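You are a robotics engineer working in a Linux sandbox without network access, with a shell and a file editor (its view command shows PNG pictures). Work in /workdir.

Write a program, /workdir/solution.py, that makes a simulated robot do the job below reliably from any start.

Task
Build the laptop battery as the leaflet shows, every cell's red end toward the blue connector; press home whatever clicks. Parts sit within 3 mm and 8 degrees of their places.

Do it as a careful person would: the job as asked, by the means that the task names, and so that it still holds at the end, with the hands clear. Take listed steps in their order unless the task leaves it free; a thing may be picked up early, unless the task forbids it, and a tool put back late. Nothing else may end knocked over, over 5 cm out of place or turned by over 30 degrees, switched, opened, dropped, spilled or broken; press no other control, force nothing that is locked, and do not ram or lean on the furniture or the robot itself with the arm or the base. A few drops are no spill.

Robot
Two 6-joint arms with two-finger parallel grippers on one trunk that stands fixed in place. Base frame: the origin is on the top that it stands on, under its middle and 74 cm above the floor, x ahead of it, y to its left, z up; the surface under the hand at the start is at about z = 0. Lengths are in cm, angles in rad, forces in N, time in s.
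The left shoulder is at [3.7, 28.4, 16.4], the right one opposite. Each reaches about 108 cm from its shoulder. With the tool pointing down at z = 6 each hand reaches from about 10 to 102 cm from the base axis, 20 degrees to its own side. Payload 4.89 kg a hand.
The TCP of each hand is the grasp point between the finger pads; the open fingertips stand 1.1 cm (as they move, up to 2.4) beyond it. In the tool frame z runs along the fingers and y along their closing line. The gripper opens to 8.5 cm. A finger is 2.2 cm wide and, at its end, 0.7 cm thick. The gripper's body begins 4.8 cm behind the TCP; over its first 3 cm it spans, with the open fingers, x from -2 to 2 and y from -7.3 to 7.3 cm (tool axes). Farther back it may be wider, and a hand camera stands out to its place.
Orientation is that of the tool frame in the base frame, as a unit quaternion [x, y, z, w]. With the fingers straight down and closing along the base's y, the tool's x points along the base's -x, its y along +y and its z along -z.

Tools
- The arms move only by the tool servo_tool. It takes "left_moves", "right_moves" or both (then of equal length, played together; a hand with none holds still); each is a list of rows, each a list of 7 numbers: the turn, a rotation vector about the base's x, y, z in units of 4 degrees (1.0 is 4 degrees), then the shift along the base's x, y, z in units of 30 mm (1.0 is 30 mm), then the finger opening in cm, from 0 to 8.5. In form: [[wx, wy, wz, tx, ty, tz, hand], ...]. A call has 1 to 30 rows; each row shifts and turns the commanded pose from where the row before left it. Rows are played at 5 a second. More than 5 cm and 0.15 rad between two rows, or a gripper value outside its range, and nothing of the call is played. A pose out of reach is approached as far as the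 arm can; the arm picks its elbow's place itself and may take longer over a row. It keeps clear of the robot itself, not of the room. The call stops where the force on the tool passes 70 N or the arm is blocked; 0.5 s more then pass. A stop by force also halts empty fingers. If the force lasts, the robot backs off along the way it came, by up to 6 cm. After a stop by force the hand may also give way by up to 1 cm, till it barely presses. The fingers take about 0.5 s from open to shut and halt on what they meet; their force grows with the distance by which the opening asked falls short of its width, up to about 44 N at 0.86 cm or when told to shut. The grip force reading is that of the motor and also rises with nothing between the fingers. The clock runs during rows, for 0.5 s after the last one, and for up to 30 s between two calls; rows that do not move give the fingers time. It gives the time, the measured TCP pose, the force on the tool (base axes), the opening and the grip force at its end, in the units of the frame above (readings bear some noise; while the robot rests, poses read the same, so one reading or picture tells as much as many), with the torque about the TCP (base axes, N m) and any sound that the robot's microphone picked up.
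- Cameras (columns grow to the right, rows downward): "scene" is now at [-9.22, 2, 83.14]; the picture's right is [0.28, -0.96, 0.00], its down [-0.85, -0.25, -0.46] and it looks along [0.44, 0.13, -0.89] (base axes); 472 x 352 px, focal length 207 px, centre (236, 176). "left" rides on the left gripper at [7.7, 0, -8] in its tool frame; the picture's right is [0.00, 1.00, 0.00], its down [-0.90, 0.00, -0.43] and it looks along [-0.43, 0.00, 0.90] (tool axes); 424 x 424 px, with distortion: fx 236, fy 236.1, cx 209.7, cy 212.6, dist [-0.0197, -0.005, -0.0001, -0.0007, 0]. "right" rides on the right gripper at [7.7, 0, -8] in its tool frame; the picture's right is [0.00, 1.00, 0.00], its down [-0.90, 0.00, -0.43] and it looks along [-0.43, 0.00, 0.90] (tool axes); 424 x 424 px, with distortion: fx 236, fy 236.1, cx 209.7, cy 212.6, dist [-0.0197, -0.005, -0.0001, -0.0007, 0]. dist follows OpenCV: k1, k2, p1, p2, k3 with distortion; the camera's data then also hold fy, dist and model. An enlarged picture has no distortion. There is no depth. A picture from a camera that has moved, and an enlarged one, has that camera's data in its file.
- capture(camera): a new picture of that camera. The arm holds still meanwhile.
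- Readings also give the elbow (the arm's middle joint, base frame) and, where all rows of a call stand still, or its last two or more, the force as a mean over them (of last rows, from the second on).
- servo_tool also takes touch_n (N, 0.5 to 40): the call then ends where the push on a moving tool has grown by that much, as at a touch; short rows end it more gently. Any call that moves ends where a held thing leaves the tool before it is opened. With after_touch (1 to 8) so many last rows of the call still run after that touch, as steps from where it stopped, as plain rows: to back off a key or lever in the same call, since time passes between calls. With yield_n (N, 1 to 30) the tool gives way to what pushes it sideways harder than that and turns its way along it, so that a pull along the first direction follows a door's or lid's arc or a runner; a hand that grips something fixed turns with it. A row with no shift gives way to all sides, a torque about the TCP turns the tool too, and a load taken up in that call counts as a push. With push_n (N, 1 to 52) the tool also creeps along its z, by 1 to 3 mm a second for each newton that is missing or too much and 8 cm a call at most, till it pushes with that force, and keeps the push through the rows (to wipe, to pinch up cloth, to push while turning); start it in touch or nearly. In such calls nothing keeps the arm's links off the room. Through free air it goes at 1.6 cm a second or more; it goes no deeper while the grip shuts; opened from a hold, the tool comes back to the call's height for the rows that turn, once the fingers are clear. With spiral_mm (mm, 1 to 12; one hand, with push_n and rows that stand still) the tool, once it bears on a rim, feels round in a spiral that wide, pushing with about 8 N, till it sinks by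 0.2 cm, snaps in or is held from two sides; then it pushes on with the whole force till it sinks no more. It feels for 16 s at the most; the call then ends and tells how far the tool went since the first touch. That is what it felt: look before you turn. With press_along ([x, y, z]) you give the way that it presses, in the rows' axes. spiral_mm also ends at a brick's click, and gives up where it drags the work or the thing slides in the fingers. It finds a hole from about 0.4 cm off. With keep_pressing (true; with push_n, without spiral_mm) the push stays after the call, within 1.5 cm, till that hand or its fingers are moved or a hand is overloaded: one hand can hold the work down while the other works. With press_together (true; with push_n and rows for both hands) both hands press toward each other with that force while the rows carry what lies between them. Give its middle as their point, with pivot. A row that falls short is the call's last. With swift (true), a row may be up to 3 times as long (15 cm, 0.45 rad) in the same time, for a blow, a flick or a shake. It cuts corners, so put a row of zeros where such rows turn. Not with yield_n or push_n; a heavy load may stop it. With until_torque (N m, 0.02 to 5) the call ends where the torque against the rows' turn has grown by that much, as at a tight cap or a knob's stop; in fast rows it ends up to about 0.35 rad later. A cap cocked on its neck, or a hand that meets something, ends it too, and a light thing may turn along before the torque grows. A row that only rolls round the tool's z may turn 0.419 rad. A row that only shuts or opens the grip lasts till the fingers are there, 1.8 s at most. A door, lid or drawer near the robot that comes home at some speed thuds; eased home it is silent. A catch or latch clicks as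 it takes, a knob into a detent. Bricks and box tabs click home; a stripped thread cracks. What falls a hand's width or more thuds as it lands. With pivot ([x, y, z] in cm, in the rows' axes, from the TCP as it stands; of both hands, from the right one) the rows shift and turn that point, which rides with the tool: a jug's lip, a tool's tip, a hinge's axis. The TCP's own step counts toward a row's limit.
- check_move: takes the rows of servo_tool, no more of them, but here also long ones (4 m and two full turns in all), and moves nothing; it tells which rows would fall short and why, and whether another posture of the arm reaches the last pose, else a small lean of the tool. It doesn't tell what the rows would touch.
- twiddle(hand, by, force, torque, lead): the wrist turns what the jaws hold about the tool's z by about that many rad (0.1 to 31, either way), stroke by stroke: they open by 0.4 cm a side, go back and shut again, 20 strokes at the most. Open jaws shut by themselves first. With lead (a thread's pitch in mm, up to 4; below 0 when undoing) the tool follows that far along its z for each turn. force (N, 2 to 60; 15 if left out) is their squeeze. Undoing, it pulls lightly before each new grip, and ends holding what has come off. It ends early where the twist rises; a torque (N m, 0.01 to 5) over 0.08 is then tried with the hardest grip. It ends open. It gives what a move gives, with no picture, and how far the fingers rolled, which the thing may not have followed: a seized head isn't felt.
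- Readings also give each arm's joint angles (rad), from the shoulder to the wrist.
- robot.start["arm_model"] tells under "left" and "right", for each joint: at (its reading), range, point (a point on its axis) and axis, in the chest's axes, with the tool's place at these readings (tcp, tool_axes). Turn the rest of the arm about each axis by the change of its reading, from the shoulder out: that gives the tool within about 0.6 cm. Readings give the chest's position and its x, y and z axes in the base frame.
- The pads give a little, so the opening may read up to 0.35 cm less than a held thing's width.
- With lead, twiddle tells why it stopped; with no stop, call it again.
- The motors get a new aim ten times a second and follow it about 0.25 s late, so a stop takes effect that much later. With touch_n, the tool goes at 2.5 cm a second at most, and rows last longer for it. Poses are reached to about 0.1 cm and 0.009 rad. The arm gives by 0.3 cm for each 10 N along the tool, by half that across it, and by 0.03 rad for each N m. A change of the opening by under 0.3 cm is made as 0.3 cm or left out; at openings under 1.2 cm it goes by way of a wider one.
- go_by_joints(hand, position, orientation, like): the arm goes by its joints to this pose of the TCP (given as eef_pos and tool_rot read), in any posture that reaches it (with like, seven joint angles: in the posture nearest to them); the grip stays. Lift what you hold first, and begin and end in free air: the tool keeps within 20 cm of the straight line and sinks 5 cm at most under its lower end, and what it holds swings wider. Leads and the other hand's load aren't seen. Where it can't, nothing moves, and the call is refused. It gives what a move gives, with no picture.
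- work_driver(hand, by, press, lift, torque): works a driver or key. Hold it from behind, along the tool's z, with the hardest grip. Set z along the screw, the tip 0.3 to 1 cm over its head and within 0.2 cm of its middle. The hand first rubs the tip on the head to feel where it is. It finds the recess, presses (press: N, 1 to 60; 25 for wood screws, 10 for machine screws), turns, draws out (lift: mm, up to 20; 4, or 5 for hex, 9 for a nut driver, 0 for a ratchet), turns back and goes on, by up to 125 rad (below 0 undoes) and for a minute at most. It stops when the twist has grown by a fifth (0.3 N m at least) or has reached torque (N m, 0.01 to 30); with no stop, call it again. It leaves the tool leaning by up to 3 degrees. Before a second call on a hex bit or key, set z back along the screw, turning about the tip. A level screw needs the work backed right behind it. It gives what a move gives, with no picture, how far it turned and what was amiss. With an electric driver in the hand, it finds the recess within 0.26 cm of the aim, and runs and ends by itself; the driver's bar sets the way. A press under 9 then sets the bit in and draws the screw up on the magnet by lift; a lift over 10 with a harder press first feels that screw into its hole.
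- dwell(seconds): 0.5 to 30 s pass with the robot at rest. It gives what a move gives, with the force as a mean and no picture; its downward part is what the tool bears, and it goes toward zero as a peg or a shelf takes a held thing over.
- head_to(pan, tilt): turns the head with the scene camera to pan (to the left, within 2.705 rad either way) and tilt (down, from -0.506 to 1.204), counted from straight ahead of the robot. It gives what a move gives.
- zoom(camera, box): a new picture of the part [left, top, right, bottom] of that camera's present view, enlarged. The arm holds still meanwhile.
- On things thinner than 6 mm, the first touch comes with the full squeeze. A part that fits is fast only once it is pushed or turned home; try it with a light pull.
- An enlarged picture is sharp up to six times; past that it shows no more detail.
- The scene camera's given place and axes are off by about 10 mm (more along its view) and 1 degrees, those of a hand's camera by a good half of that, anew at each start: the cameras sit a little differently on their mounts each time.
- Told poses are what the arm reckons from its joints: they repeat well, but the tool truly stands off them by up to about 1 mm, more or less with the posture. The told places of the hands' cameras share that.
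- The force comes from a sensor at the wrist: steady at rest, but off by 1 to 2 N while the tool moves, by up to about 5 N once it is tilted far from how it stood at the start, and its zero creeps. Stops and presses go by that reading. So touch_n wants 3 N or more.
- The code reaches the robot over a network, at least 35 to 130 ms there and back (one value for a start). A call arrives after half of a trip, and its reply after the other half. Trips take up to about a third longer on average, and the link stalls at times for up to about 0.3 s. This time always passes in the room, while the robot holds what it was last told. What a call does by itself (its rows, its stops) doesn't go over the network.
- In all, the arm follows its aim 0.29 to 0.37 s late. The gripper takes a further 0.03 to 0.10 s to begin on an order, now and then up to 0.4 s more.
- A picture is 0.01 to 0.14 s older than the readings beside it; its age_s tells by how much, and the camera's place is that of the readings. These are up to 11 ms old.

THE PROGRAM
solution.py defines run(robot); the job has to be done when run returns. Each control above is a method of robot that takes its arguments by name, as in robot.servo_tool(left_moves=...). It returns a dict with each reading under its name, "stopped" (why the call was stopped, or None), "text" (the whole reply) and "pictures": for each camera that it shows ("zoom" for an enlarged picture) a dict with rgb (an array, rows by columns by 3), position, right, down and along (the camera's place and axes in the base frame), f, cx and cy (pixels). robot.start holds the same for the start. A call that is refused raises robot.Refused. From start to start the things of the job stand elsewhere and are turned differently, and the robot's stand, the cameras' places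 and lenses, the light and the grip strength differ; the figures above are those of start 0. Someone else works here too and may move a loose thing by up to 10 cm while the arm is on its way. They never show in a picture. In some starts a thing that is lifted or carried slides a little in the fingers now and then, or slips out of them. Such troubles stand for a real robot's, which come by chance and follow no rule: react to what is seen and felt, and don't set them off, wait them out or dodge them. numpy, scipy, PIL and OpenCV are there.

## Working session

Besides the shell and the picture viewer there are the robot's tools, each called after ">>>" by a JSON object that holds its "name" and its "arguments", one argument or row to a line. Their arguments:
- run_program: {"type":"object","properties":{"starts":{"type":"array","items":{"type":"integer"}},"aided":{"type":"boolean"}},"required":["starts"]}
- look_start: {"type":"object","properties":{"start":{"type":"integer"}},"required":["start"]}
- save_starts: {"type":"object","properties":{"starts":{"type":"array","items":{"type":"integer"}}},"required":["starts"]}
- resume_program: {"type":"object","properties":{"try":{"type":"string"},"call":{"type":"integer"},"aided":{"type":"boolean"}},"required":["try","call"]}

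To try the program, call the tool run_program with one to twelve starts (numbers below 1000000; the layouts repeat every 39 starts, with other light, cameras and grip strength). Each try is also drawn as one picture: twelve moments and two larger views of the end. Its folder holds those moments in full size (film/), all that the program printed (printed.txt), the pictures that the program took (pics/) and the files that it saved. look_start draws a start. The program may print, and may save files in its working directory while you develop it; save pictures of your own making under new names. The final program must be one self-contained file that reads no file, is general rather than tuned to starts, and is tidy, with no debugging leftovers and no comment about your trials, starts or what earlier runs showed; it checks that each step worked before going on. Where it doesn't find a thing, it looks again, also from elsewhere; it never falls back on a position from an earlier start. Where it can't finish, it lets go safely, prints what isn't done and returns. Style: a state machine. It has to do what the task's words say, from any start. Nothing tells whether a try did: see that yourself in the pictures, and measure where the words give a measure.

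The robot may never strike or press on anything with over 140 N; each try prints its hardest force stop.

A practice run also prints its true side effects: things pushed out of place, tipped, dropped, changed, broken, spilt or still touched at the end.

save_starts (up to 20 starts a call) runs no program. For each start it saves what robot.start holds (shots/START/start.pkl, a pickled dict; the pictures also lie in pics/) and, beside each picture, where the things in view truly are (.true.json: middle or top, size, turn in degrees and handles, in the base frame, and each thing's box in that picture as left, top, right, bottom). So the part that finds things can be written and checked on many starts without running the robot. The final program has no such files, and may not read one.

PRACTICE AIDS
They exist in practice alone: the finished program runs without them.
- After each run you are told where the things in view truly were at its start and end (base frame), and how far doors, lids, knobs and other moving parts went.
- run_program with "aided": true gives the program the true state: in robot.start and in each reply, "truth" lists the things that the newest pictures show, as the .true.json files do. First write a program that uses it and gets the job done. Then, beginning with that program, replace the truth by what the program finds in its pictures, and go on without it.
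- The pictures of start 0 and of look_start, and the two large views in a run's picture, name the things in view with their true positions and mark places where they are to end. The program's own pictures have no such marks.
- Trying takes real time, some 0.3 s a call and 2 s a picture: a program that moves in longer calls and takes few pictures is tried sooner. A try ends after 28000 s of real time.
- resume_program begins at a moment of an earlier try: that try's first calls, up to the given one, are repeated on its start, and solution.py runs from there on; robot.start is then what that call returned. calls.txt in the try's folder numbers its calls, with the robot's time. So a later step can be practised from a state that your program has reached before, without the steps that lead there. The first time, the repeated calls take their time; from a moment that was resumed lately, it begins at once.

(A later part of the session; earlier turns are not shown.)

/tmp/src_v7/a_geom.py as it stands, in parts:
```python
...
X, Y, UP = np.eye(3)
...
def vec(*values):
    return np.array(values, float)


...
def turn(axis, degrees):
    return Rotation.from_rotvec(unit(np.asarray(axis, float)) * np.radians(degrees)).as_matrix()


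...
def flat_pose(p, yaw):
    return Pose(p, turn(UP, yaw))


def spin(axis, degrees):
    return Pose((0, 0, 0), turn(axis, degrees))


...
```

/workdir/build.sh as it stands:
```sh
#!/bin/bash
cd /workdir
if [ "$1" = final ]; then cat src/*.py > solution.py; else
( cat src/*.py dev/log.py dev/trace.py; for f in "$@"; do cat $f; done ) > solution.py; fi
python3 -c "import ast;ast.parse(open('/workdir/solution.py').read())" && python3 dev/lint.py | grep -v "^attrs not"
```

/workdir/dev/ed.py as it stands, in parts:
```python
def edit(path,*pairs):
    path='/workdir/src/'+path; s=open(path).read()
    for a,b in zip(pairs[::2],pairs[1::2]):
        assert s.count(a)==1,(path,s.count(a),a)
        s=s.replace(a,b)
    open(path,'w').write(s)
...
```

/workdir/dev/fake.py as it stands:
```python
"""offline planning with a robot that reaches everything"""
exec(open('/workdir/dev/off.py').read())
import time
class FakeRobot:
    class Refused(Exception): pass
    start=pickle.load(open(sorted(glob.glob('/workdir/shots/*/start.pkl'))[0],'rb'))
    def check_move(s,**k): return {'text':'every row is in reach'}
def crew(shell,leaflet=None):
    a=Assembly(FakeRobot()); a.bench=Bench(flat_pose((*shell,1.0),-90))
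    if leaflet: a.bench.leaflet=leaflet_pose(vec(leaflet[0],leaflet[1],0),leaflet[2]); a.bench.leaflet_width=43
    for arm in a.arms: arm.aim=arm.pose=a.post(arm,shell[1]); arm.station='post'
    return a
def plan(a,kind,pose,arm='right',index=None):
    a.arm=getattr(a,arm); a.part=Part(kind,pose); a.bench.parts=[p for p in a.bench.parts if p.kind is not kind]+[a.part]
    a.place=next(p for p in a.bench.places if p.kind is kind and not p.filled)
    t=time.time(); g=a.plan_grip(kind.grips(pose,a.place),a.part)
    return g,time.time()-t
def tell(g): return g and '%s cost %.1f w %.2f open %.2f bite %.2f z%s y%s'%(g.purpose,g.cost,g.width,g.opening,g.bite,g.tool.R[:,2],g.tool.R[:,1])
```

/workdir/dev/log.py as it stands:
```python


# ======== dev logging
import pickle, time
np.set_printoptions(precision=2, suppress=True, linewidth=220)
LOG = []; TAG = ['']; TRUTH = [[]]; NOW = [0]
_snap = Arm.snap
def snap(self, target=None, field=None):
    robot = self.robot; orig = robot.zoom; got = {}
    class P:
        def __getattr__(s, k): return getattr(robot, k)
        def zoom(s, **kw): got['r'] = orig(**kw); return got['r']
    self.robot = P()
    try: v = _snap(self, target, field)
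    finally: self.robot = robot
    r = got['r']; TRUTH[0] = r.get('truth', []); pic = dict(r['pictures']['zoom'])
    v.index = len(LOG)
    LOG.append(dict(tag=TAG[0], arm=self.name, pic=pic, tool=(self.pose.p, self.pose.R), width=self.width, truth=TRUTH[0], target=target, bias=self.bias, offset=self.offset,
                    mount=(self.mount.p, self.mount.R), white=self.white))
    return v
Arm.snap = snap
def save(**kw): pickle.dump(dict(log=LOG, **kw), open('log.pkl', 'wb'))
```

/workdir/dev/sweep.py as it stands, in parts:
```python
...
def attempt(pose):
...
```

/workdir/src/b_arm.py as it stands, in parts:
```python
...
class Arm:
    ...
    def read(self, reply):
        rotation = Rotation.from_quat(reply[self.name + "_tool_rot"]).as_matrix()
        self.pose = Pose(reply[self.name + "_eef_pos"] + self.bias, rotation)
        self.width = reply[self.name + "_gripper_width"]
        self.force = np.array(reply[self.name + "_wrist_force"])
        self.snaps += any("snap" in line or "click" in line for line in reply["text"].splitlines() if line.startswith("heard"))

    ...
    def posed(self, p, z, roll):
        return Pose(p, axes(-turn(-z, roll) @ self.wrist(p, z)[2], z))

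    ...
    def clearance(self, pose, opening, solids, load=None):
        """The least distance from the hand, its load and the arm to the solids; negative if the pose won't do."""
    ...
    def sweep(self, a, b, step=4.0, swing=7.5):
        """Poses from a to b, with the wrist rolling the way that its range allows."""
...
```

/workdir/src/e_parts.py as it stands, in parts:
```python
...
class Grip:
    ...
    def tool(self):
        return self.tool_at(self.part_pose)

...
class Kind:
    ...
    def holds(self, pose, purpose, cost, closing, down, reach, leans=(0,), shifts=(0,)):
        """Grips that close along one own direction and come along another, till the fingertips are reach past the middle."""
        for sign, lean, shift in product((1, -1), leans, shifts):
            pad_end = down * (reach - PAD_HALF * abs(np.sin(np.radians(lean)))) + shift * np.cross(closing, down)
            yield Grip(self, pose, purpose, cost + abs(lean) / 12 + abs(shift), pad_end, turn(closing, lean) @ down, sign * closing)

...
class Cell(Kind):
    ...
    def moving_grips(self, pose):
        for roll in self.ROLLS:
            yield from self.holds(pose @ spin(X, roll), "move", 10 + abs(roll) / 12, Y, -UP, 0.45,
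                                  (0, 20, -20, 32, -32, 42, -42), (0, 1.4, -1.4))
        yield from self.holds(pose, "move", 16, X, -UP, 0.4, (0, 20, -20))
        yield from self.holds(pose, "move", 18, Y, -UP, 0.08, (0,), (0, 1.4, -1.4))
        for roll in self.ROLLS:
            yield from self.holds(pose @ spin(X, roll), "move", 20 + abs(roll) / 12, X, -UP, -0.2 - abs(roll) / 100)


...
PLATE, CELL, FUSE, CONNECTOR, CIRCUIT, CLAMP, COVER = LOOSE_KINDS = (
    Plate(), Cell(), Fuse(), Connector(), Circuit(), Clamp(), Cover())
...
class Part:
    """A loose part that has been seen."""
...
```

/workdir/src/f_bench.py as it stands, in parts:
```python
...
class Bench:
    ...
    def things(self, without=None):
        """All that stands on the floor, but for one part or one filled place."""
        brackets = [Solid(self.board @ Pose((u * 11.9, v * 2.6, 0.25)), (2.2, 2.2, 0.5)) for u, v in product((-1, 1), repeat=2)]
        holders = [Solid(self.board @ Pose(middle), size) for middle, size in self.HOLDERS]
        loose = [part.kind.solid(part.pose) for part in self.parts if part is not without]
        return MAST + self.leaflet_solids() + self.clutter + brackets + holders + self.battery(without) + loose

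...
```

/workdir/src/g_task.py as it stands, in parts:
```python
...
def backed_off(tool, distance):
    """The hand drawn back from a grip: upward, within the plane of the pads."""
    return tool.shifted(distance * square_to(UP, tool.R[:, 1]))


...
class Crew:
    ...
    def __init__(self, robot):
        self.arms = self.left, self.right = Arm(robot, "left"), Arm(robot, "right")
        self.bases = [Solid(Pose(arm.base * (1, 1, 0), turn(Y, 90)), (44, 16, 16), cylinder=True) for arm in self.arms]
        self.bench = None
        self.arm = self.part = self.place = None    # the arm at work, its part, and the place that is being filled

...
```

View /tmp/m.png

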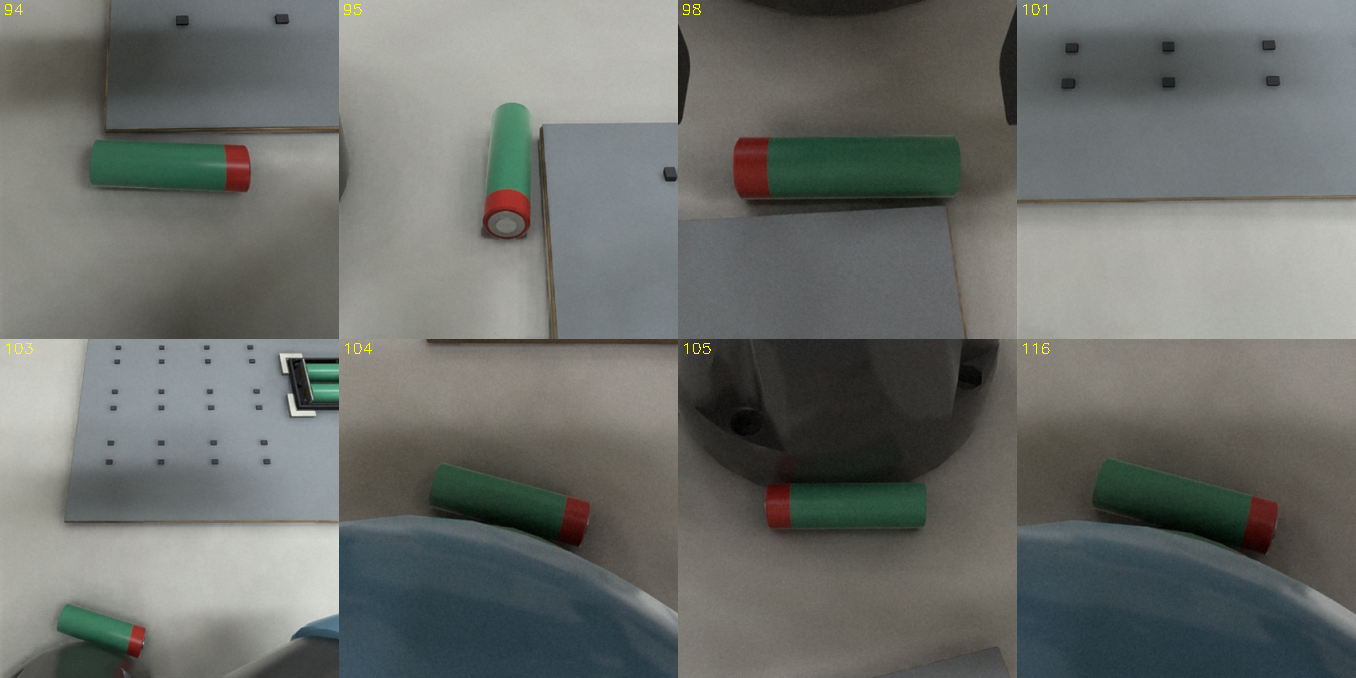

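```bash
cd /workdir && cat > /tmp/a.py <<'E'
exec(open('/workdir/dev/fake.py').read())
a=crew((34.8,10.5),(52.84,11.18,-90)); a.bench.sighted=True
print(a.left.base,a.right.base)
pose=flat_pose((14.34,40.49,0.95),-104.1)
a.left.aim=a.left.pose=a.left.posed(vec(25,14,62),-UP,0); a.left.station='overhead'
a.arm=a.right; a.part=Part(CELL,pose); a.bench.parts=[a.part]; a.place=a.bench.places[9]
floor=a.bench.floor(); things=a.things(a.arm,a.part)
for roll in (0,15,28,35,42,-15,-28,-35,-42):
  for reach in (0.4,0.1,-0.2-abs(roll)/100):
    for g in CELL.holds(pose@spin(X,roll),'move',0,X,-UP,reach):
        print(roll,reach,'z',g.tool.R[:,2],'roll %d'%a.arm.roll(g.tool),'floor %.2f'%a.arm.clearance(g.tool,7.1,floor),'things',[round(a.arm.clearance(backed_off(g.tool,r),7.1,things),2) for r in(0,1,3.5)],'bases',[round(a.arm.clearance(backed_off(g.tool,r),7.1,a.bases),2) for r in(0,1,3.5)], 'bite %.2f'%g.bite)
E
python3 /tmp/a.py
```

```text
[ 6.   41.99 16.41] [  6.   -42.01  16.41]
0 0.4 z [ 0.  0. -1.] roll 90 floor 0.72 things [9.0, 9.0, 9.0] bases [np.float64(-5.13), np.float64(-5.13), np.float64(-5.13)] bite 1.98
0 0.4 z [ 0.  0. -1.] roll -89 floor 0.72 things [9.0, 9.0, 9.0] bases [np.float64(-7.94), np.float64(-7.94), np.float64(-7.94)] bite 1.98
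0 0.1 z [ 0.  0. -1.] roll 90 floor 1.02 things [9.0, 9.0, 9.0] bases [np.float64(-5.13), np.float64(-5.13), np.float64(-5.13)] bite 1.46
0 0.1 z [ 0.  0. -1.] roll -89 floor 1.02 things [9.0, 9.0, 9.0] bases [np.float64(-7.94), np.float64(-7.94), np.float64(-7.94)] bite 1.46
0 -0.2 z [ 0.  0. -1.] roll 90 floor 1.32 things [9.0, 9.0, 9.0] bases [np.float64(-5.13), np.float64(-5.13), np.float64(-5.13)] bite 0.92
0 -0.2 z [ 0.  0. -1.] roll -89 floor 1.32 things [9.0, 9.0, 9.0] bases [np.float64(-7.94), np.float64(-7.94), np.float64(-7.94)] bite 0.92
15 0.4 z [ 0.25 -0.06 -0.97] roll 86 floor 0.45 things [9.0, 9.0, 9.0] bases [np.float64(-8.98), np.float64(-8.33), np.float64(-7.65)] bite 1.98
15 0.4 z [ 0.25 -0.06 -0.97] roll -93 floor 0.45 things [9.0, 9.0, 9.0] bases [np.float64(-8.98), np.float64(-8.33), np.float64(-7.79)] bite 1.98
15 0.1 z [ 0.25 -0.06 -0.97] roll 86 floor 0.74 things [9.0, 9.0, 9.0] bases [np.float64(-9.04), np.float64(-8.04), np.float64(-7.69)] bite 1.46
15 0.1 z [ 0.25 -0.06 -0.97] roll -93 floor 0.74 things [9.0, 9.0, 9.0] bases [np.float64(-9.04), np.float64(-8.04), np.float64(-7.87)] bite 1.46
15 -0.35 z [ 0.25 -0.06 -0.97] roll 86 floor 1.17 things [9.0, 9.0, 9.0] bases [np.float64(-8.61), np.float64(-7.71), np.float64(-7.65)] bite 0.64
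15 -0.35 z [ 0.25 -0.06 -0.97] roll -93 floor 1.17 things [9.0, 9.0, 9.0] bases [np.float64(-8.61), np.float64(-7.94), np.float64(-7.94)] bite 0.64
28 0.4 z [ 0.46 -0.11 -0.88] roll 81 floor 0.23 things [9.0, 9.0, 9.0] bases [np.float64(-10.77), np.float64(-9.77), np.float64(-7.7)] bite 1.98
28 0.4 z [ 0.46 -0.11 -0.88] roll -98 floor 0.23 things [9.0, 9.0, 9.0] bases [np.float64(-10.77), np.float64(-9.77), np.float64(-7.88)] bite 1.98
28 0.1 z [ 0.46 -0.11 -0.88] roll 81 floor 0.50 things [9.0, 9.0, 9.0] bases [np.float64(-10.5), np.float64(-9.5), np.float64(-7.7)] bite 1.46
28 0.1 z [ 0.46 -0.11 -0.88] roll -98 floor 0.50 things [9.0, 9.0, 9.0] bases [np.float64(-10.5), np.float64(-9.5), np.float64(-7.75)] bite 1.46
28 -0.48000000000000004 z [ 0.46 -0.11 -0.88] roll 81 floor 1.01 things [9.0, 9.0, 9.0] bases [np.float64(-9.99), np.float64(-8.99), np.float64(-7.69)] bite 0.42
28 -0.48000000000000004 z [ 0.46 -0.11 -0.88] roll -98 floor 1.01 things [9.0, 9.0, 9.0] bases [np.float64(-9.99), np.float64(-8.99), np.float64(-7.94)] bite 0.42
35 0.4 z [ 0.56 -0.14 -0.82] roll 78 floor 0.13 things [np.float64(8.63), np.float64(8.75), 9.0] bases [np.float64(-11.42), np.float64(-10.87), np.float64(-8.37)] bite 1.98
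35 0.4 z [ 0.56 -0.14 -0.82] roll -101 floor 0.13 things [np.float64(8.63), np.float64(8.75), 9.0] bases [np.float64(-11.42), np.float64(-10.87), np.float64(-8.37)] bite 1.98
35 0.1 z [ 0.56 -0.14 -0.82] roll 78 floor 0.38 things [np.float64(8.57), np.float64(8.69), np.float64(8.96)] bases [np.float64(-11.26), np.float64(-10.63), np.float64(-8.13)] bite 1.46
35 0.1 z [ 0.56 -0.14 -0.82] roll -101 floor 0.38 things [np.float64(8.57), np.float64(8.69), np.float64(8.96)] bases [np.float64(-11.26), np.float64(-10.63), np.float64(-8.13)] bite 1.46
35 -0.55 z [ 0.56 -0.14 -0.82] roll 78 floor 0.91 things [np.float64(8.44), np.float64(8.55), np.float64(8.81)] bases [np.float64(-10.9), np.float64(-10.1), np.float64(-7.65)] bite 0.34
35 -0.55 z [ 0.56 -0.14 -0.82] roll -101 floor 0.91 things [np.float64(8.44), np.float64(8.55), np.float64(8.81)] bases [np.float64(-10.9), np.float64(-10.1), np.float64(-7.69)] bite 0.34
42 0.4 z [ 0.65 -0.16 -0.74] roll 75 floor 0.05 things [np.float64(7.11), np.float64(7.23), np.float64(7.51)] bases [np.float64(-9.82), np.float64(-9.82), np.float64(-9.69)] bite 1.98
42 0.4 z [ 0.65 -0.16 -0.74] roll -104 floor 0.05 things [np.float64(7.11), np.float64(7.23), np.float64(7.51)] bases [np.float64(-9.82), np.float64(-9.82), np.float64(-9.69)] bite 1.98
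42 0.1 z [ 0.65 -0.16 -0.74] roll 75 floor 0.27 things [np.float64(7.03), np.float64(7.15), np.float64(7.43)] bases [np.float64(-9.62), np.float64(-9.62), np.float64(-9.47)] bite 1.46
42 0.1 z [ 0.65 -0.16 -0.74] roll -104 floor 0.27 things [np.float64(7.03), np.float64(7.15), np.float64(7.43)] bases [np.float64(-9.62), np.float64(-9.62), np.float64(-9.47)] bite 1.46
42 -0.62 z [ 0.65 -0.16 -0.74] roll 75 floor 0.80 things [np.float64(6.83), np.float64(6.94), np.float64(7.21)] bases [np.float64(-9.15), np.float64(-9.15), np.float64(-8.93)] bite 0.26
42 -0.62 z [ 0.65 -0.16 -0.74] roll -104 floor 0.80 things [np.float64(6.83), np.float64(6.94), np.float64(7.21)] bases [np.float64(-9.15), np.float64(-9.15), np.float64(-8.93)] bite 0.26
-15 0.4 z [-0.25  0.06 -0.97] roll 95 floor 0.45 things [9.0, 9.0, 9.0] bases [np.float64(-2.69), np.float64(-2.69), np.float64(-2.69)] bite 1.98
-15 0.4 z [-0.25  0.06 -0.97] roll -84 floor 0.45 things [9.0, 9.0, 9.0] bases [np.float64(-6.59), np.float64(-6.59), np.float64(-6.59)] bite 1.98
-15 0.1 z [-0.25  0.06 -0.97] roll 95 floor 0.74 things [9.0, 9.0, 9.0] bases [np.float64(-2.62), np.float64(-2.62), np.float64(-2.62)] bite 1.46
-15 0.1 z [-0.25  0.06 -0.97] roll -84 floor 0.74 things [9.0, 9.0, 9.0] bases [np.float64(-6.51), np.float64(-6.51), np.float64(-6.46)] bite 1.46
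-15 -0.35 z [-0.25  0.06 -0.97] roll 95 floor 1.17 things [9.0, 9.0, 9.0] bases [np.float64(-2.5), np.float64(-2.5), np.float64(-2.5)] bite 0.64
-15 -0.35 z [-0.25  0.06 -0.97] roll -84 floor 1.17 things [9.0, 9.0, 9.0] bases [np.float64(-6.4), np.float64(-6.4), np.float64(-6.03)] bite 0.64
-28 0.4 z [-0.46  0.11 -0.88] roll 100 floor 0.23 things [9.0, 9.0, 9.0] bases [np.float64(-0.4), np.float64(-0.4), np.float64(-0.4)] bite 1.98
-28 0.4 z [-0.46  0.11 -0.88] roll -79 floor 0.23 things [9.0, 9.0, 9.0] bases [np.float64(-3.98), np.float64(-3.98), np.float64(-3.98)] bite 1.98
-28 0.1 z [-0.46  0.11 -0.88] roll 100 floor 0.50 things [9.0, 9.0, 9.0] bases [np.float64(-0.26), np.float64(-0.26), np.float64(-0.26)] bite 1.46
-28 0.1 z [-0.46  0.11 -0.88] roll -79 floor 0.50 things [9.0, 9.0, 9.0] bases [np.float64(-3.84), np.float64(-3.84), np.float64(-3.84)] bite 1.46
-28 -0.48000000000000004 z [-0.46  0.11 -0.88] roll 100 floor 1.01 things [9.0, 9.0, 9.0] bases [np.float64(0.02), np.float64(0.02), np.float64(0.02)] bite 0.42
-28 -0.48000000000000004 z [-0.46  0.11 -0.88] roll -79 floor 1.01 things [9.0, 9.0, 9.0] bases [np.float64(-3.57), np.float64(-3.57), np.float64(-3.57)] bite 0.42
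-35 0.4 z [-0.56  0.14 -0.82] roll 103 floor 0.13 things [9.0, 9.0, 9.0] bases [np.float64(-0.0), np.float64(-0.0), np.float64(-0.0)] bite 1.98
-35 0.4 z [-0.56  0.14 -0.82] roll -76 floor 0.13 things [9.0, 9.0, 9.0] bases [np.float64(-2.47), np.float64(-2.47), np.float64(-2.47)] bite 1.98
-35 0.1 z [-0.56  0.14 -0.82] roll 103 floor 0.38 things [9.0, 9.0, 9.0] bases [np.float64(0.16), np.float64(0.16), np.float64(0.16)] bite 1.46
-35 0.1 z [-0.56  0.14 -0.82] roll -76 floor 0.38 things [9.0, 9.0, 9.0] bases [np.float64(-2.3), np.float64(-2.3), np.float64(-2.3)] bite 1.46
-35 -0.55 z [-0.56  0.14 -0.82] roll 104 floor 0.91 things [9.0, 9.0, 9.0] bases [np.float64(0.51), np.float64(0.51), np.float64(0.51)] bite 0.34
-35 -0.55 z [-0.56  0.14 -0.82] roll -75 floor 0.91 things [9.0, 9.0, 9.0] bases [np.float64(-1.93), np.float64(-1.93), np.float64(-1.93)] bite 0.34
-42 0.4 z [-0.65  0.16 -0.74] roll 107 floor -0.08 things [9.0, 9.0, 9.0] bases [np.float64(0.05), np.float64(0.05), np.float64(0.05)] bite 1.98
-42 0.4 z [-0.65  0.16 -0.74] roll -72 floor 0.05 things [9.0, 9.0, 9.0] bases [np.float64(-0.92), np.float64(-0.92), np.float64(-0.92)] bite 1.98
-42 0.1 z [-0.65  0.16 -0.74] roll 107 floor 0.14 things [9.0, 9.0, 9.0] bases [np.float64(0.24), np.float64(0.24), np.float64(0.24)] bite 1.46
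-42 0.1 z [-0.65  0.16 -0.74] roll -72 floor 0.27 things [9.0, 9.0, 9.0] bases [np.float64(-0.72), np.float64(-0.72), np.float64(-0.72)] bite 1.46
-42 -0.62 z [-0.65  0.16 -0.74] roll 107 floor 0.68 things [9.0, 9.0, 9.0] bases [np.float64(0.69), np.float64(0.69), np.float64(0.69)] bite 0.26
-42 -0.62 z [-0.65  0.16 -0.74] roll -72 floor 0.80 things [9.0, 9.0, 9.0] bases [np.float64(-0.24), np.float64(-0.24), np.float64(-0.24)] bite 0.26
```

```bash
cd /workdir && cp -r src /tmp/src_v8 && cat > /tmp/e.py <<'E'
exec(open('/workdir/dev/ed.py').read())
edit('e_parts.py','yield from self.holds(pose, "move", 16, X, -UP, 0.4, (0, 20, -20))','yield from self.holds(pose, "move", 16, X, -UP, 0.4, (0, 20, -20, 36, -36, 43, -43))')
edit('g_task.py','(44, 16, 16), cylinder=True)','(44, 15.2, 15.2), cylinder=True)')
E
python3 /tmp/e.py; cat > dev/tangent.py <<'E'
import sys
sys.argv=['x','cell',sys.argv[1],'0','0']
__name__='x'
exec(open('/workdir/dev/sweep.py').read())
for name,c,r,angs in (('left',(6,42),8.5,range(-120,91,15)),('right',(6,-42),8.5,range(-30,121,30)),('mast',(0,0),6.55,range(-90,91,22))):
    for ang in angs:
        p=vec(*c,0.9)+r*(turn(UP,ang)@X); pose=flat_pose(p,ang+90)
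        t=time.time(); r_=attempt(pose)
        print(name,ang,p[:2].round(1),r_,'%.0fs'%(time.time()-t),'BAD' if r_[-1] not in('fit','move','roll') else '',flush=True)
E
timeout 560 python3 dev/tangent.py 34.8
```

```text
left -120 [ 1.8 34.6] ['nolook', 'nolook', 'NOPUSH'] 1s BAD
left -105 [ 3.8 33.8] ['nolook', 'nolook', 'NOPUSH'] 1s BAD
left -90 [ 6.  33.5] ['nolook', 'move'] 2s 
left -75 [ 8.2 33.8] ['nolook', 'move'] 3s 
left -60 [10.3 34.6] ['nolook', 'move'] 3s 
left -45 [12. 36.] ['nolook', 'move'] 3s 
left -30 [13.4 37.8] ['nolook', 'move'] 3s 
left -15 [14.2 39.8] ['nolook', 'move'] 2s 
left 0 [14.5 42. ] ['nolook', 'move'] 2s 
left 15 [14.2 44.2] ['nolook', 'nogrip', 'NOPUSH'] 3s BAD
left 30 [13.4 46.2] ['nolook', 'nogrip', 'NOPUSH'] 3s BAD
left 45 [12. 48.] ['nolook', 'nogrip', 'NOPUSH'] 3s BAD
left 60 [10.3 49.4] ['nolook', 'nolook', 'NOPUSH'] 1s BAD
left 75 [ 8.2 50.2] ['nolook', 'nolook', 'NOPUSH'] 1s BAD
left 90 [ 6.  50.5] ['nolook', 'nolook', 'NOPUSH'] 1s BAD
right -30 [ 13.4 -46.2] ['nolook', 'nogrip', 'NOPUSH'] 3s BAD
right 0 [ 14.5 -42. ] ['nolook', 'move'] 2s 
right 30 [ 13.4 -37.8] ['nolook', 'move'] 3s 
right 60 [ 10.3 -34.6] ['nolook', 'move'] 3s 
right 90 [  6.  -33.5] ['nolook', 'move'] 2s 
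right 120 [  1.8 -34.6] ['nolook', 'nolook', 'NOPUSH'] 1s BAD
mast -90 [ 0.  -6.6] ['nolook', 'nolook', 'NOPUSH'] 3s BAD
mast -68 [ 2.5 -6.1] ['nolook', 'nolook', 'NOPUSH'] 3s BAD
mast -46 [ 4.6 -4.7] ['move'] 3s 
mast -24 [ 6.  -2.7] ['move'] 3s 
mast -2 [ 6.5 -0.2] ['move'] 4s 
mast 20 [6.2 2.2] ['move'] 2s 
mast 42 [4.9 4.4] ['move'] 2s 
mast 64 [2.9 5.9] ['nolook', 'nolook', 'NOPUSH'] 3s BAD
mast 86 [0.5 6.5] ['nolook', 'nolook', 'NOPUSH'] 3s BAD
```

```bash
cd /workdir && ./build.sh && grep -n "standing\|inspect\|straighten\|FINAL" runs/036_start63/trace.txt | cut -c1-200
```

```text
unused globals []
attrs never used []
lines 2506 longest 145
88:[inspect] t=324 call=256 
89:   standing act plate v[60] #109 sup 0.84 [34.58 16.69  2.17] y-89.9 t0.5 R2[ 0.01 -0.    1.  ] T[34.6, 16.7, 2.1] y-90 t0
90:[inspect] t=326 call=259 
91:   standing act plate v[61] #118 sup 0.79 [34.58  9.89  2.16] y-90.1 t0.5 R2[-0.01 -0.    1.  ] T[34.6, 9.9, 2.1] y-90 t0
92:[inspect] t=330 call=264 
93:   standing act plate v[62] #127 sup 0.82 [34.59  2.94  2.16] y-90.0 t0.5 R2[ 0.01 -0.    1.  ] T[34.6, 2.9, 2.1] y-90 t0
94:[inspect] t=332 call=267 
95:   standing act plate v[63] #136 sup 0.81 [34.6  -3.93  2.17] y-89.9 t0.7 R2[ 0.01 -0.    1.  ] T[34.6, -3.9, 2.1] y-90 t0
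226:[inspect] t=675 call=527 
228:   standing act plate v[110] #231 sup 0.87 [34.57 -4.    2.16] y-90.2 t5.2 R2[-0.09 -0.    1.  ] T[34.6, -4.0, 2.1] y-90 t6
230:[straighten] t=689 call=541 
233:[inspect] t=705 call=549 
235:   standing act plate v[113] #241 sup 0.82 [34.62 -3.88  2.16] y-90.2 t0.7 R2[ 0.01 -0.    1.  ] T[34.6, -3.9, 2.1] y-90 t0
311:[inspect] t=942 call=725 
313:   standing act plate v[143] #314 sup 0.81 [34.61  9.88  2.16] y-89.3 t1.1 R2[ 0.02 -0.    1.  ] T[34.6, 9.9, 2.1] y-89 t0
314:[inspect] t=950 call=734 
315:   standing act plate v[144] #323 sup 0.78 [34.64  2.95  2.15] y-89.9 t0.2 R2[ 0. -0.  1.] T[34.6, 3.0, 2.1] y-90 t0
414:[inspect] t=1222 call=960 
416:   standing act plate v[176] #406 sup 0.68 [34.54 16.94  2.15] y-89.9 t0.9 R2[-0.02 -0.    1.  ] T[34.5, 16.9, 2.1] y-90 t0
417:[inspect] t=1228 call=969 
418:   standing act plate v[177] #415 sup 0.82 [34.64 -3.8   2.14] y-89.5 t0.9 R2[ 0.02 -0.    1.  ] T[34.6, -3.8, 2.1] y-90 t0
465:   FINAL 0 contact plate [-0.12 -0.15  0.  ] 0.0 0
466:   FINAL 1 contact plate [ 0.01 -0.05  0.  ] 1.0 7
467:   FINAL 2 contact plate [0.05 0.05 0.  ] 1.0 0
468:   FINAL 3 contact plate [-0.01 -0.05  0.  ] 0.0 0
469:   FINAL 4 cell [ 0.04 -0.05  0.  ] 0.0 0
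470:   FINAL 5 cell [-0.02 -0.05  0.  ] 0.0 22
471:   FINAL 6 cell [0.03 0.05 0.  ] 0.0 0
472:   FINAL 7 cell [ 0.04 -0.05  0.  ] 1.0 180
473:   FINAL 8 cell [ 0.08 -0.05  0.  ] 0.0 0
474:   FINAL 9 cell [ 0.03 -0.05  0.  ] 0.0 112
475:   FINAL 10 thermal fuse [-0.08 -0.01  0.  ] 0.0 0
476:   FINAL 11 connector [-0.08 -0.04  0.  ] 0.0 0
477:   FINAL 12 protection board [-0.11 -0.06  0.05] 0.0 0
478:   FINAL 13 cell clamp [-0.03 -0.05 -0.03] 0.0 0
479:   FINAL 14 cell clamp [ 0.01 -0.05 -0.03] 6.0 0
480:   FINAL 15 cell clamp [-0.05 -0.05 -0.03] 0.0 0
```

>>> {"name": "run_program", "arguments": {
  "starts": [64,103],
  "aided": true
}}

```text
start 64: the program ran to its end; ended at 1322 s after 1051 calls; force stops 0; side effects: none; picture: runs/037_start64/film.png
truly, at the start (base frame, cm): green battery cell middle [43.6, 38.5, 1.9], turned 111.0 degrees; green battery cell middle [44.5, 27.2, 1.9], turned -68.0 degrees; cell clamp middle [36.5, -7.5, 2.0], turned -82.0 degrees; cell clamp middle [36.5, -12.7, 2.0], turned -100.0 degrees; cell clamp middle [36.5, -17.9, 2.0], turned -86.0 degrees; connector block middle [40.4, -4.0, 1.6], turned 47.0 degrees; thermal fuse middle [42.6, -31.4, 0.4], turned -30.0 degrees; upper battery shell middle [44.5, 10.5, 1.8], turned -90.0 degrees; battery leaflet middle [62.7, 11.2, 13.3], turned -90.0 degrees
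truly, at the end (base frame, cm): green battery cell middle [35.8, 4.6, 2.1], turned -90.0 degrees; green battery cell middle [35.7, 18.4, 2.1], turned -90.0 degrees; connector block middle [35.5, -0.3, 2.5], turned 90.0 degrees; upper battery shell middle [34.9, 10.6, 2.8], turned -90.0 degrees
real 1385 s | 16 seen, off: [] | 8 notes: insert: the part slipped out of the fingers | The protection board is not where it was expected. | The cell clamp is not where it was expected. | The battery is built.

start 103: the program ran to its end; ended at 1309 s after 1037 calls; force stops 0; side effects: none; picture: runs/037_start103/film.png
truly, at the start (base frame, cm): green battery cell middle [38.7, 44.0, 1.9], turned 88.0 degrees; green battery cell middle [43.6, 38.5, 1.9], turned 111.0 degrees; green battery cell middle [44.5, 27.2, 1.9], turned -68.0 degrees; cell clamp middle [36.5, -7.5, 2.0], turned -82.0 degrees; cell clamp middle [36.5, -12.7, 2.0], turned -100.0 degrees; cell clamp middle [36.5, -17.9, 2.0], turned -86.0 degrees; connector block middle [40.4, -4.0, 1.6], turned 47.0 degrees; thermal fuse middle [42.6, -31.4, 0.4], turned -30.0 degrees; upper battery shell middle [44.5, 10.5, 1.8], turned -90.0 degrees; battery leaflet middle [62.7, 11.2, 13.3], turned -90.0 degrees; lower battery shell middle [34.8, 10.5, 2.2], turned -90.0 degrees; grey job board middle [35.3, 10.5, 1.0], turned -90.0 degrees
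truly, at the end (base frame, cm): green battery cell middle [33.6, 11.5, 2.1], turned -90.0 degrees; green battery cell middle [35.8, 4.7, 2.1], turned -90.0 degrees; green battery cell middle [35.8, 11.5, 2.1], turned -90.0 degrees; connector block middle [35.5, -0.3, 2.5], turned 90.0 degrees; upper battery shell middle [34.9, 10.5, 2.8], turned -90.0 degrees
real 1367 s | 16 seen, off: [] | 6 notes: pick: the cell seems to have moved | The cell is not where it was expected. | pick: the part slipped out of the fingers | The battery is built.
```

```bash
cd /workdir && n=$(grep -n "examine.*cell \[ *5.9.*-1.3" runs/037_start64/trace.txt | head -1 | cut -d: -f1); sed -n "$n,+48p" runs/037_start64/trace.txt | cut -c1-200; for s in 64 103; do grep -v "^\[\|^   " runs/037_start$s/trace.txt | uniq -c; done; sed -n '405,466p' runs/036_start63/trace.txt | cut -c1-200
```

```text
[examine] t=636 call=507 cell [ 5.97 -1.35]
   shell v110 [34.78 10.53  1.04] y-90.01 d[-0.01  0.  ] [34.8, 10.5, 2.2]
   recognise cell v[112, 113] #209 sup 0.78 [20.46 41.64  0.92] y-93.8 t0.0 R2[ 0. -0.  1.] T[20.4, 41.6, 0.9] y-93 t45
   take_in v112 {'clamp': -1}
   plan left move cost 19.0 open 7.60 roll -23 z[-0.59  0.04 -0.81] 1.6s
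[pick] t=650 call=524 
   #211 cell v[114] sup 0.83 [20.43 41.61  0.92] y-93.1 t0.0 d[-0.04 -0.03 -0.  ] w[0.  0.  0.6] T[20.4, 41.6, 0.9] y-93 t45
   take w 6.53 (6.50) F [ 0.7  0.1 -1.5]
[set_aside] t=667 call=533 
   spots 18 failures 0
   take_in v115 {'clamp': -2}
   NEW v115 cell clamp [49.65 35.25  1.04] T[36.5, -7.5, 2.0] y-82 t0
   feel (4,) touch left [-0.05 -0.07  0.4 ] F [ 0.   0.4 -0.6] w 6.53 
[examine] t=680 call=541 cell [ 5.97 -1.35]
   recognise cell v[116, 117] #214 sup 0.88 [43.77 39.46  1.94] y-90.3 t0.0 R2[0. 0. 1.] T[43.8, 39.5, 1.9] y-90 t45
   take_in v116 {'clamp': -2}
   plan left fit cost 0.0 open 2.90 roll -107 z[ 0. -0. -1.] 0.7s
[pick] t=684 call=548 
   #216 cell v[118] sup 0.75 [43.78 39.53  1.94] y-90.4 t0.0 d[ 0.01  0.07 -0.  ] w[ 0.  0. -0.] T[43.8, 39.5, 1.9] y-90 t45
   take w 1.79 (1.80) F [-0.1  0.   2.1]
[insert] t=696 call=555 
   #217 cell v[119] sup 0.64 [33.31  4.52  5.43] y-89.8 t1.1 d[-0.01 -0.    0.  ] w[-0.   1.3  0.1] T[33.4, 4.4, 5.4] y-90 t45
   #218 cell v[119] sup 0.67 [33.32  4.55  5.51] y-89.8 t2.4 d[ 0.02 -0.   -0.07] w[0.  2.6 0.1] T[33.4, 4.4, 5.4] y-90 t45
   HOLD cell truth-expected (tool axes) [-0.11  0.07  0.03] tilt 45; taken [ 0.02 -0.02 -0.  ]
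   feel (4,) free left [-0.02 -0.08  0.04] F [-0.1  0.4  0.5] w 1.79  in shell [ 0.09 -0.02  1.09]
[press] t=711 call=564 
   feel (5,) touch left [-0.01 -0.06  0.67] F [0.1 0.3 1.4] w 0.0 
   heights [-0.03] snapped False
[check] t=718 call=568 
[inspect] t=718 call=568 
   shell v120 [34.76 10.56  1.04] y-89.97 d[-0.03 -0.01] [34.8, 10.5, 2.2]
   standing act plate v[122] #228 sup 0.81 [34.53  1.06  2.15] y-90.0 t0.3 R2[ 0. -0.  1.] T[34.6, 1.0, 2.1] y-90 t0
[examine] t=731 call=581 thermal fuse [10.88 -1.59]
   recognise rmal fuse v[123, 124, 125] #239 sup 0.83 [ 42.53 -31.37   0.43] y-29.9 t90.0 R2[ 0.  1. -0.] T[42.6, -31.4, 0.4] y-30 t90
   take_in v123 {'clamp': -2}
   plan right move cost 10.0 open 2.30 roll -25 z[ 0.  0. -1.] 0.8s
[pick] t=742 call=591 
   #240 rmal fuse v[126] sup 0.98 [ 42.52 -31.37   0.43] y-30.4 t90.0 d[-0.01 -0.   -0.  ] w[ 0.   0.  -0.5] T[42.6, -31.4, 0.4] y-30 t90
   take w 1.41 (1.40) F [0.1 0.  0.8]
[set_aside] t=757 call=600 
   spots 82 failures 0
   take_in v127 {'clamp': -2}
   feel (4,) touch left [ 0.05 -0.01  0.44] F [0.4 0.1 0.8] w 1.41 
[examine] t=769 call=608 thermal fuse [10.88 -1.59]
   recognise rmal fuse v[128, 129, 130] #251 sup 0.90 [ 45.25 -18.46   1.4 ] y179.4 t90.0 R2[-0. -1.  0.] T[45.2, -18.5, 1.4] y0 t90
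   take_in v128 {'clamp': -2}
   plan right roll cost 3.0 open 2.10 roll -81 z[ 0.01  0.57 -0.82] 1.0s
[pick] t=776 call=618 
   #252 rmal fuse v[131] sup 1.00 [ 45.18 -18.48   1.4 ] y179.7 t90.0 d[-0.07 -0.02 -0.  ] w[ 0.  -0.   0.3] T[45.2, -18.5, 1.4] y0 t90
      1 pick: the cell seems to have moved
      1 The cell is not where it was expected.
      2 pick: the part slipped out of the fingers
      1 insert: the part slipped out of the fingers
      1 The protection board is not where it was expected.
      1 The cell clamp is not where it was expected.
      1 The battery is built.
      1 insert: the part slipped out of the fingers
      1 The cell is not where it was expected.
      1 pick: the cell seems to have moved
      1 The cell is not where it was expected.
      1 pick: the part slipped out of the fingers
      1 The battery is built.
   HOLD ell clamp truth-expected (tool axes) [ 0.04  0.08 -0.02] tilt 2; taken [ 0.01 -0.   -0.01]
   feel (8,) touch left [ 0.02 -0.03  0.58] F [-0.1 -1.1  1.2] w 1.6  in shell [0.03 0.01 0.16]
[press] t=1207 call=949 
   feel (5,) touch left [0.01 0.05 0.78] F [-0.2  0.3  1.2] w 0.0 
   !! heard: snap t=1215.9 [34.61 -2.26  5.76]
   push snaps 1 F [-6.5 -5.3 29.4] dz -0.16
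   feel (5,) touch left [0.03 0.03 0.67] F [ 0.6 -0.2  1. ] w 0.0 
   heights [-0.03] snapped True
[check] t=1222 call=960 
[inspect] t=1222 call=960 
   shell v174 [34.84  5.67  1.03] y-89.72 d[0.   0.03] [34.9, 5.6, 2.2]
   standing act plate v[176] #406 sup 0.68 [34.54 16.94  2.15] y-89.9 t0.9 R2[-0.02 -0.    1.  ] T[34.5, 16.9, 2.1] y-90 t0
[inspect] t=1228 call=969 
   standing act plate v[177] #415 sup 0.82 [34.64 -3.8   2.14] y-89.5 t0.9 R2[ 0.02 -0.    1.  ] T[34.6, -3.8, 2.1] y-90 t0
[examine] t=1231 call=972 upper shell [0. 0.]
   recognise per shell v[178, 179] #420 sup 0.75 [44.49  5.59  1.89] y-89.9 t0.0 R2[0. 0. 1.] 
   take_in v178 {'clamp': -2}
   plan right fit cost 0.0 open 7.00 roll 51 z[ 0. -0. -1.] 0.7s
[pick] t=1235 call=979 
   #421 per shell v[180] sup 0.78 [44.48  5.78  1.89] y-89.9 t0.0 d[-0.01  0.19  0.  ] w[-0. -0. -0.] T[44.5, 5.5, 1.8] y-90 t0
   take w 5.60 (5.60) F [-0.3  0.   0.3]
[insert] t=1248 call=986 
   #422 per shell v[181] sup 0.79 [34.78  5.66  6.  ] y-89.9 t0.5 d[-0.01  0.03  0.01] w[ 0.  -0.3  0.1] T[34.8, 5.6, 5.9] y-90 t0
   #423 per shell v[181] sup 0.79 [34.78  5.66  5.99] y-89.9 t0.5 d[-0.01  0.03  0.02] w[ 0.  -0.3  0.1] T[34.8, 5.6, 5.9] y-90 t0
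   HOLD per shell truth-expected (tool axes) [ 0.03 -0.    0.11] tilt 0; taken [-0.02 -0.02 -0.  ]
   feel (8,) touch left [0.03 0.02 1.08] F [-0.3  0.   1.8] w 5.6  in shell [-0.05  0.02  0.66]
   feel (8,) touch left [0.08 0.03 1.49] F [0.7 0.8 1.3] w 5.6  in shell [-0.02  0.01  1.07]
   feel (8,) touch left [ 0.02 -0.01  1.43] F [-0.1  0.8  2.2] w 5.6  in shell [0.02 0.09 1.01]
   feel (8,) touch left [ 0.07 -0.    1.2 ] F [ 0.1 -0.3  1.5] w 5.6  in shell [-0.13  0.06  0.78]
   feel (8,) touch left [0.   0.02 0.98] F [-0.4  0.6  1.3] w 5.6  in shell [ 0.08 -0.    0.56]
   feel (8,) touch left [0.01 0.03 1.59] F [0.6 0.1 1.8] w 5.6  in shell [ 0.1  -0.05  1.17]
   feel (8,) touch left [0.02 0.06 1.32] F [ 0.  -0.4  1.7] w 5.6  in shell [0.03 0.1  0.9 ]
   feel (8,) touch left [0.03 0.07 1.13] F [0.2 0.5 0.9] w 5.6  in shell [0.19 0.03 0.71]
   feel (8,) touch left [ 0.08 -0.02  1.89] F [0.1 0.1 1.2] w 5.6  in shell [0.27 0.01 1.47]
   feel (8,) touch left [-0.04  0.09  1.35] F [0.  0.3 1.4] w 5.6  in shell [0.12 0.04 0.93]
   feel (8,) touch left [-0.04  0.02  0.92] F [ 0.2 -0.3  1.9] w 5.6  in shell [ 0.13 -0.04  0.5 ]
   feel (8,) touch left [0.07 0.09 1.6 ] F [0.1 0.5 1.3] w 5.6  in shell [0.01 0.06 1.18]
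   feel (8,) touch left [ 0.08 -0.05  1.9 ] F [-0.1  0.   1.2] w 5.6  in shell [ 0.18 -0.07  1.48]
   feel (8,) touch left [-0.02  0.02  1.76] F [-0.5 -0.1  1.9] w 5.6  in shell [0.11 0.13 1.34]
   feel (8,) touch left [0.04 0.01 0.97] F [-0.4 -0.3  1.8] w 5.6  in shell [ 0.12 -0.04  0.55]
   feel (8,) touch left [0.09 0.02 1.66] F [0.2 0.7 2.3] w 5.6  in shell [0.09 0.01 1.24]
   feel (8,) touch left [0.06 0.04 1.76] F [0.2 0.1 0.8] w 5.6  in shell [0.09 0.13 1.34]
   feel (8,) touch left [ 0.03 -0.04  1.75] F [-0.2  0.3  1. ] w 5.6  in shell [0.17 0.11 1.33]
   feel (8,) touch left [ 0.01 -0.08  1.48] F [-0.4  0.2  0.6] w 5.6  in shell [0.05 0.02 1.06]
   feel (8,) touch left [0.06 0.01 1.53] F [ 0.8 -0.3  0.9] w 5.6  in shell [-0.02  0.05  1.11]
   feel (8,) touch left [0.   0.07 0.94] F [-0.1  1.3  1.5] w 5.6  in shell [0.19 0.01 0.52]
   feel (8,) touch left [0.01 0.07 0.95] F [0.  0.7 3.1] w 5.6  in shell [0.18 0.02 0.53]
   feel (8,) touch left [-0.01 -0.02  1.14] F [0.2 0.7 1.6] w 5.6  in shell [ 0.38 -0.01  0.72]
   feel (8,) touch left [0.02 0.02 0.95] F [-0.1  0.6  2.8] w 5.6  in shell [0.11 0.02 0.53]
[press] t=1462 call=1134 
   feel (5,) touch left [-0.04 -0.03  0.79] F [0.2 0.2 0.7] w 0.0 
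   !! heard: snap t=1469.9 [34.77  5.68  6.06]
   push snaps 1 F [-3.  -3.8 14.8] dz -0.13
   feel (5,) touch left [-0.02 -0.02  0.65] F [-0.2 -0.3  0.5] w 0.0 
   feel (5,) touch left [0.04 0.08 0.69] F [-0.1  0.   0.7] w 0.0 
   feel (5,) touch left [-0.02  0.02  0.68] F [ 0.4 -0.5  0.4] w 0.0 
   heights [-0.05 -0.01 -0.02] snapped True
[check] t=1489 call=1151 
[leave] t=1489 call=1151 
The battery is built.
   FINAL 0 contact plate [-0.12 -0.15  0.  ] 0.0 0
   FINAL 1 contact plate [ 0.01 -0.05  0.  ] 1.0 7
```

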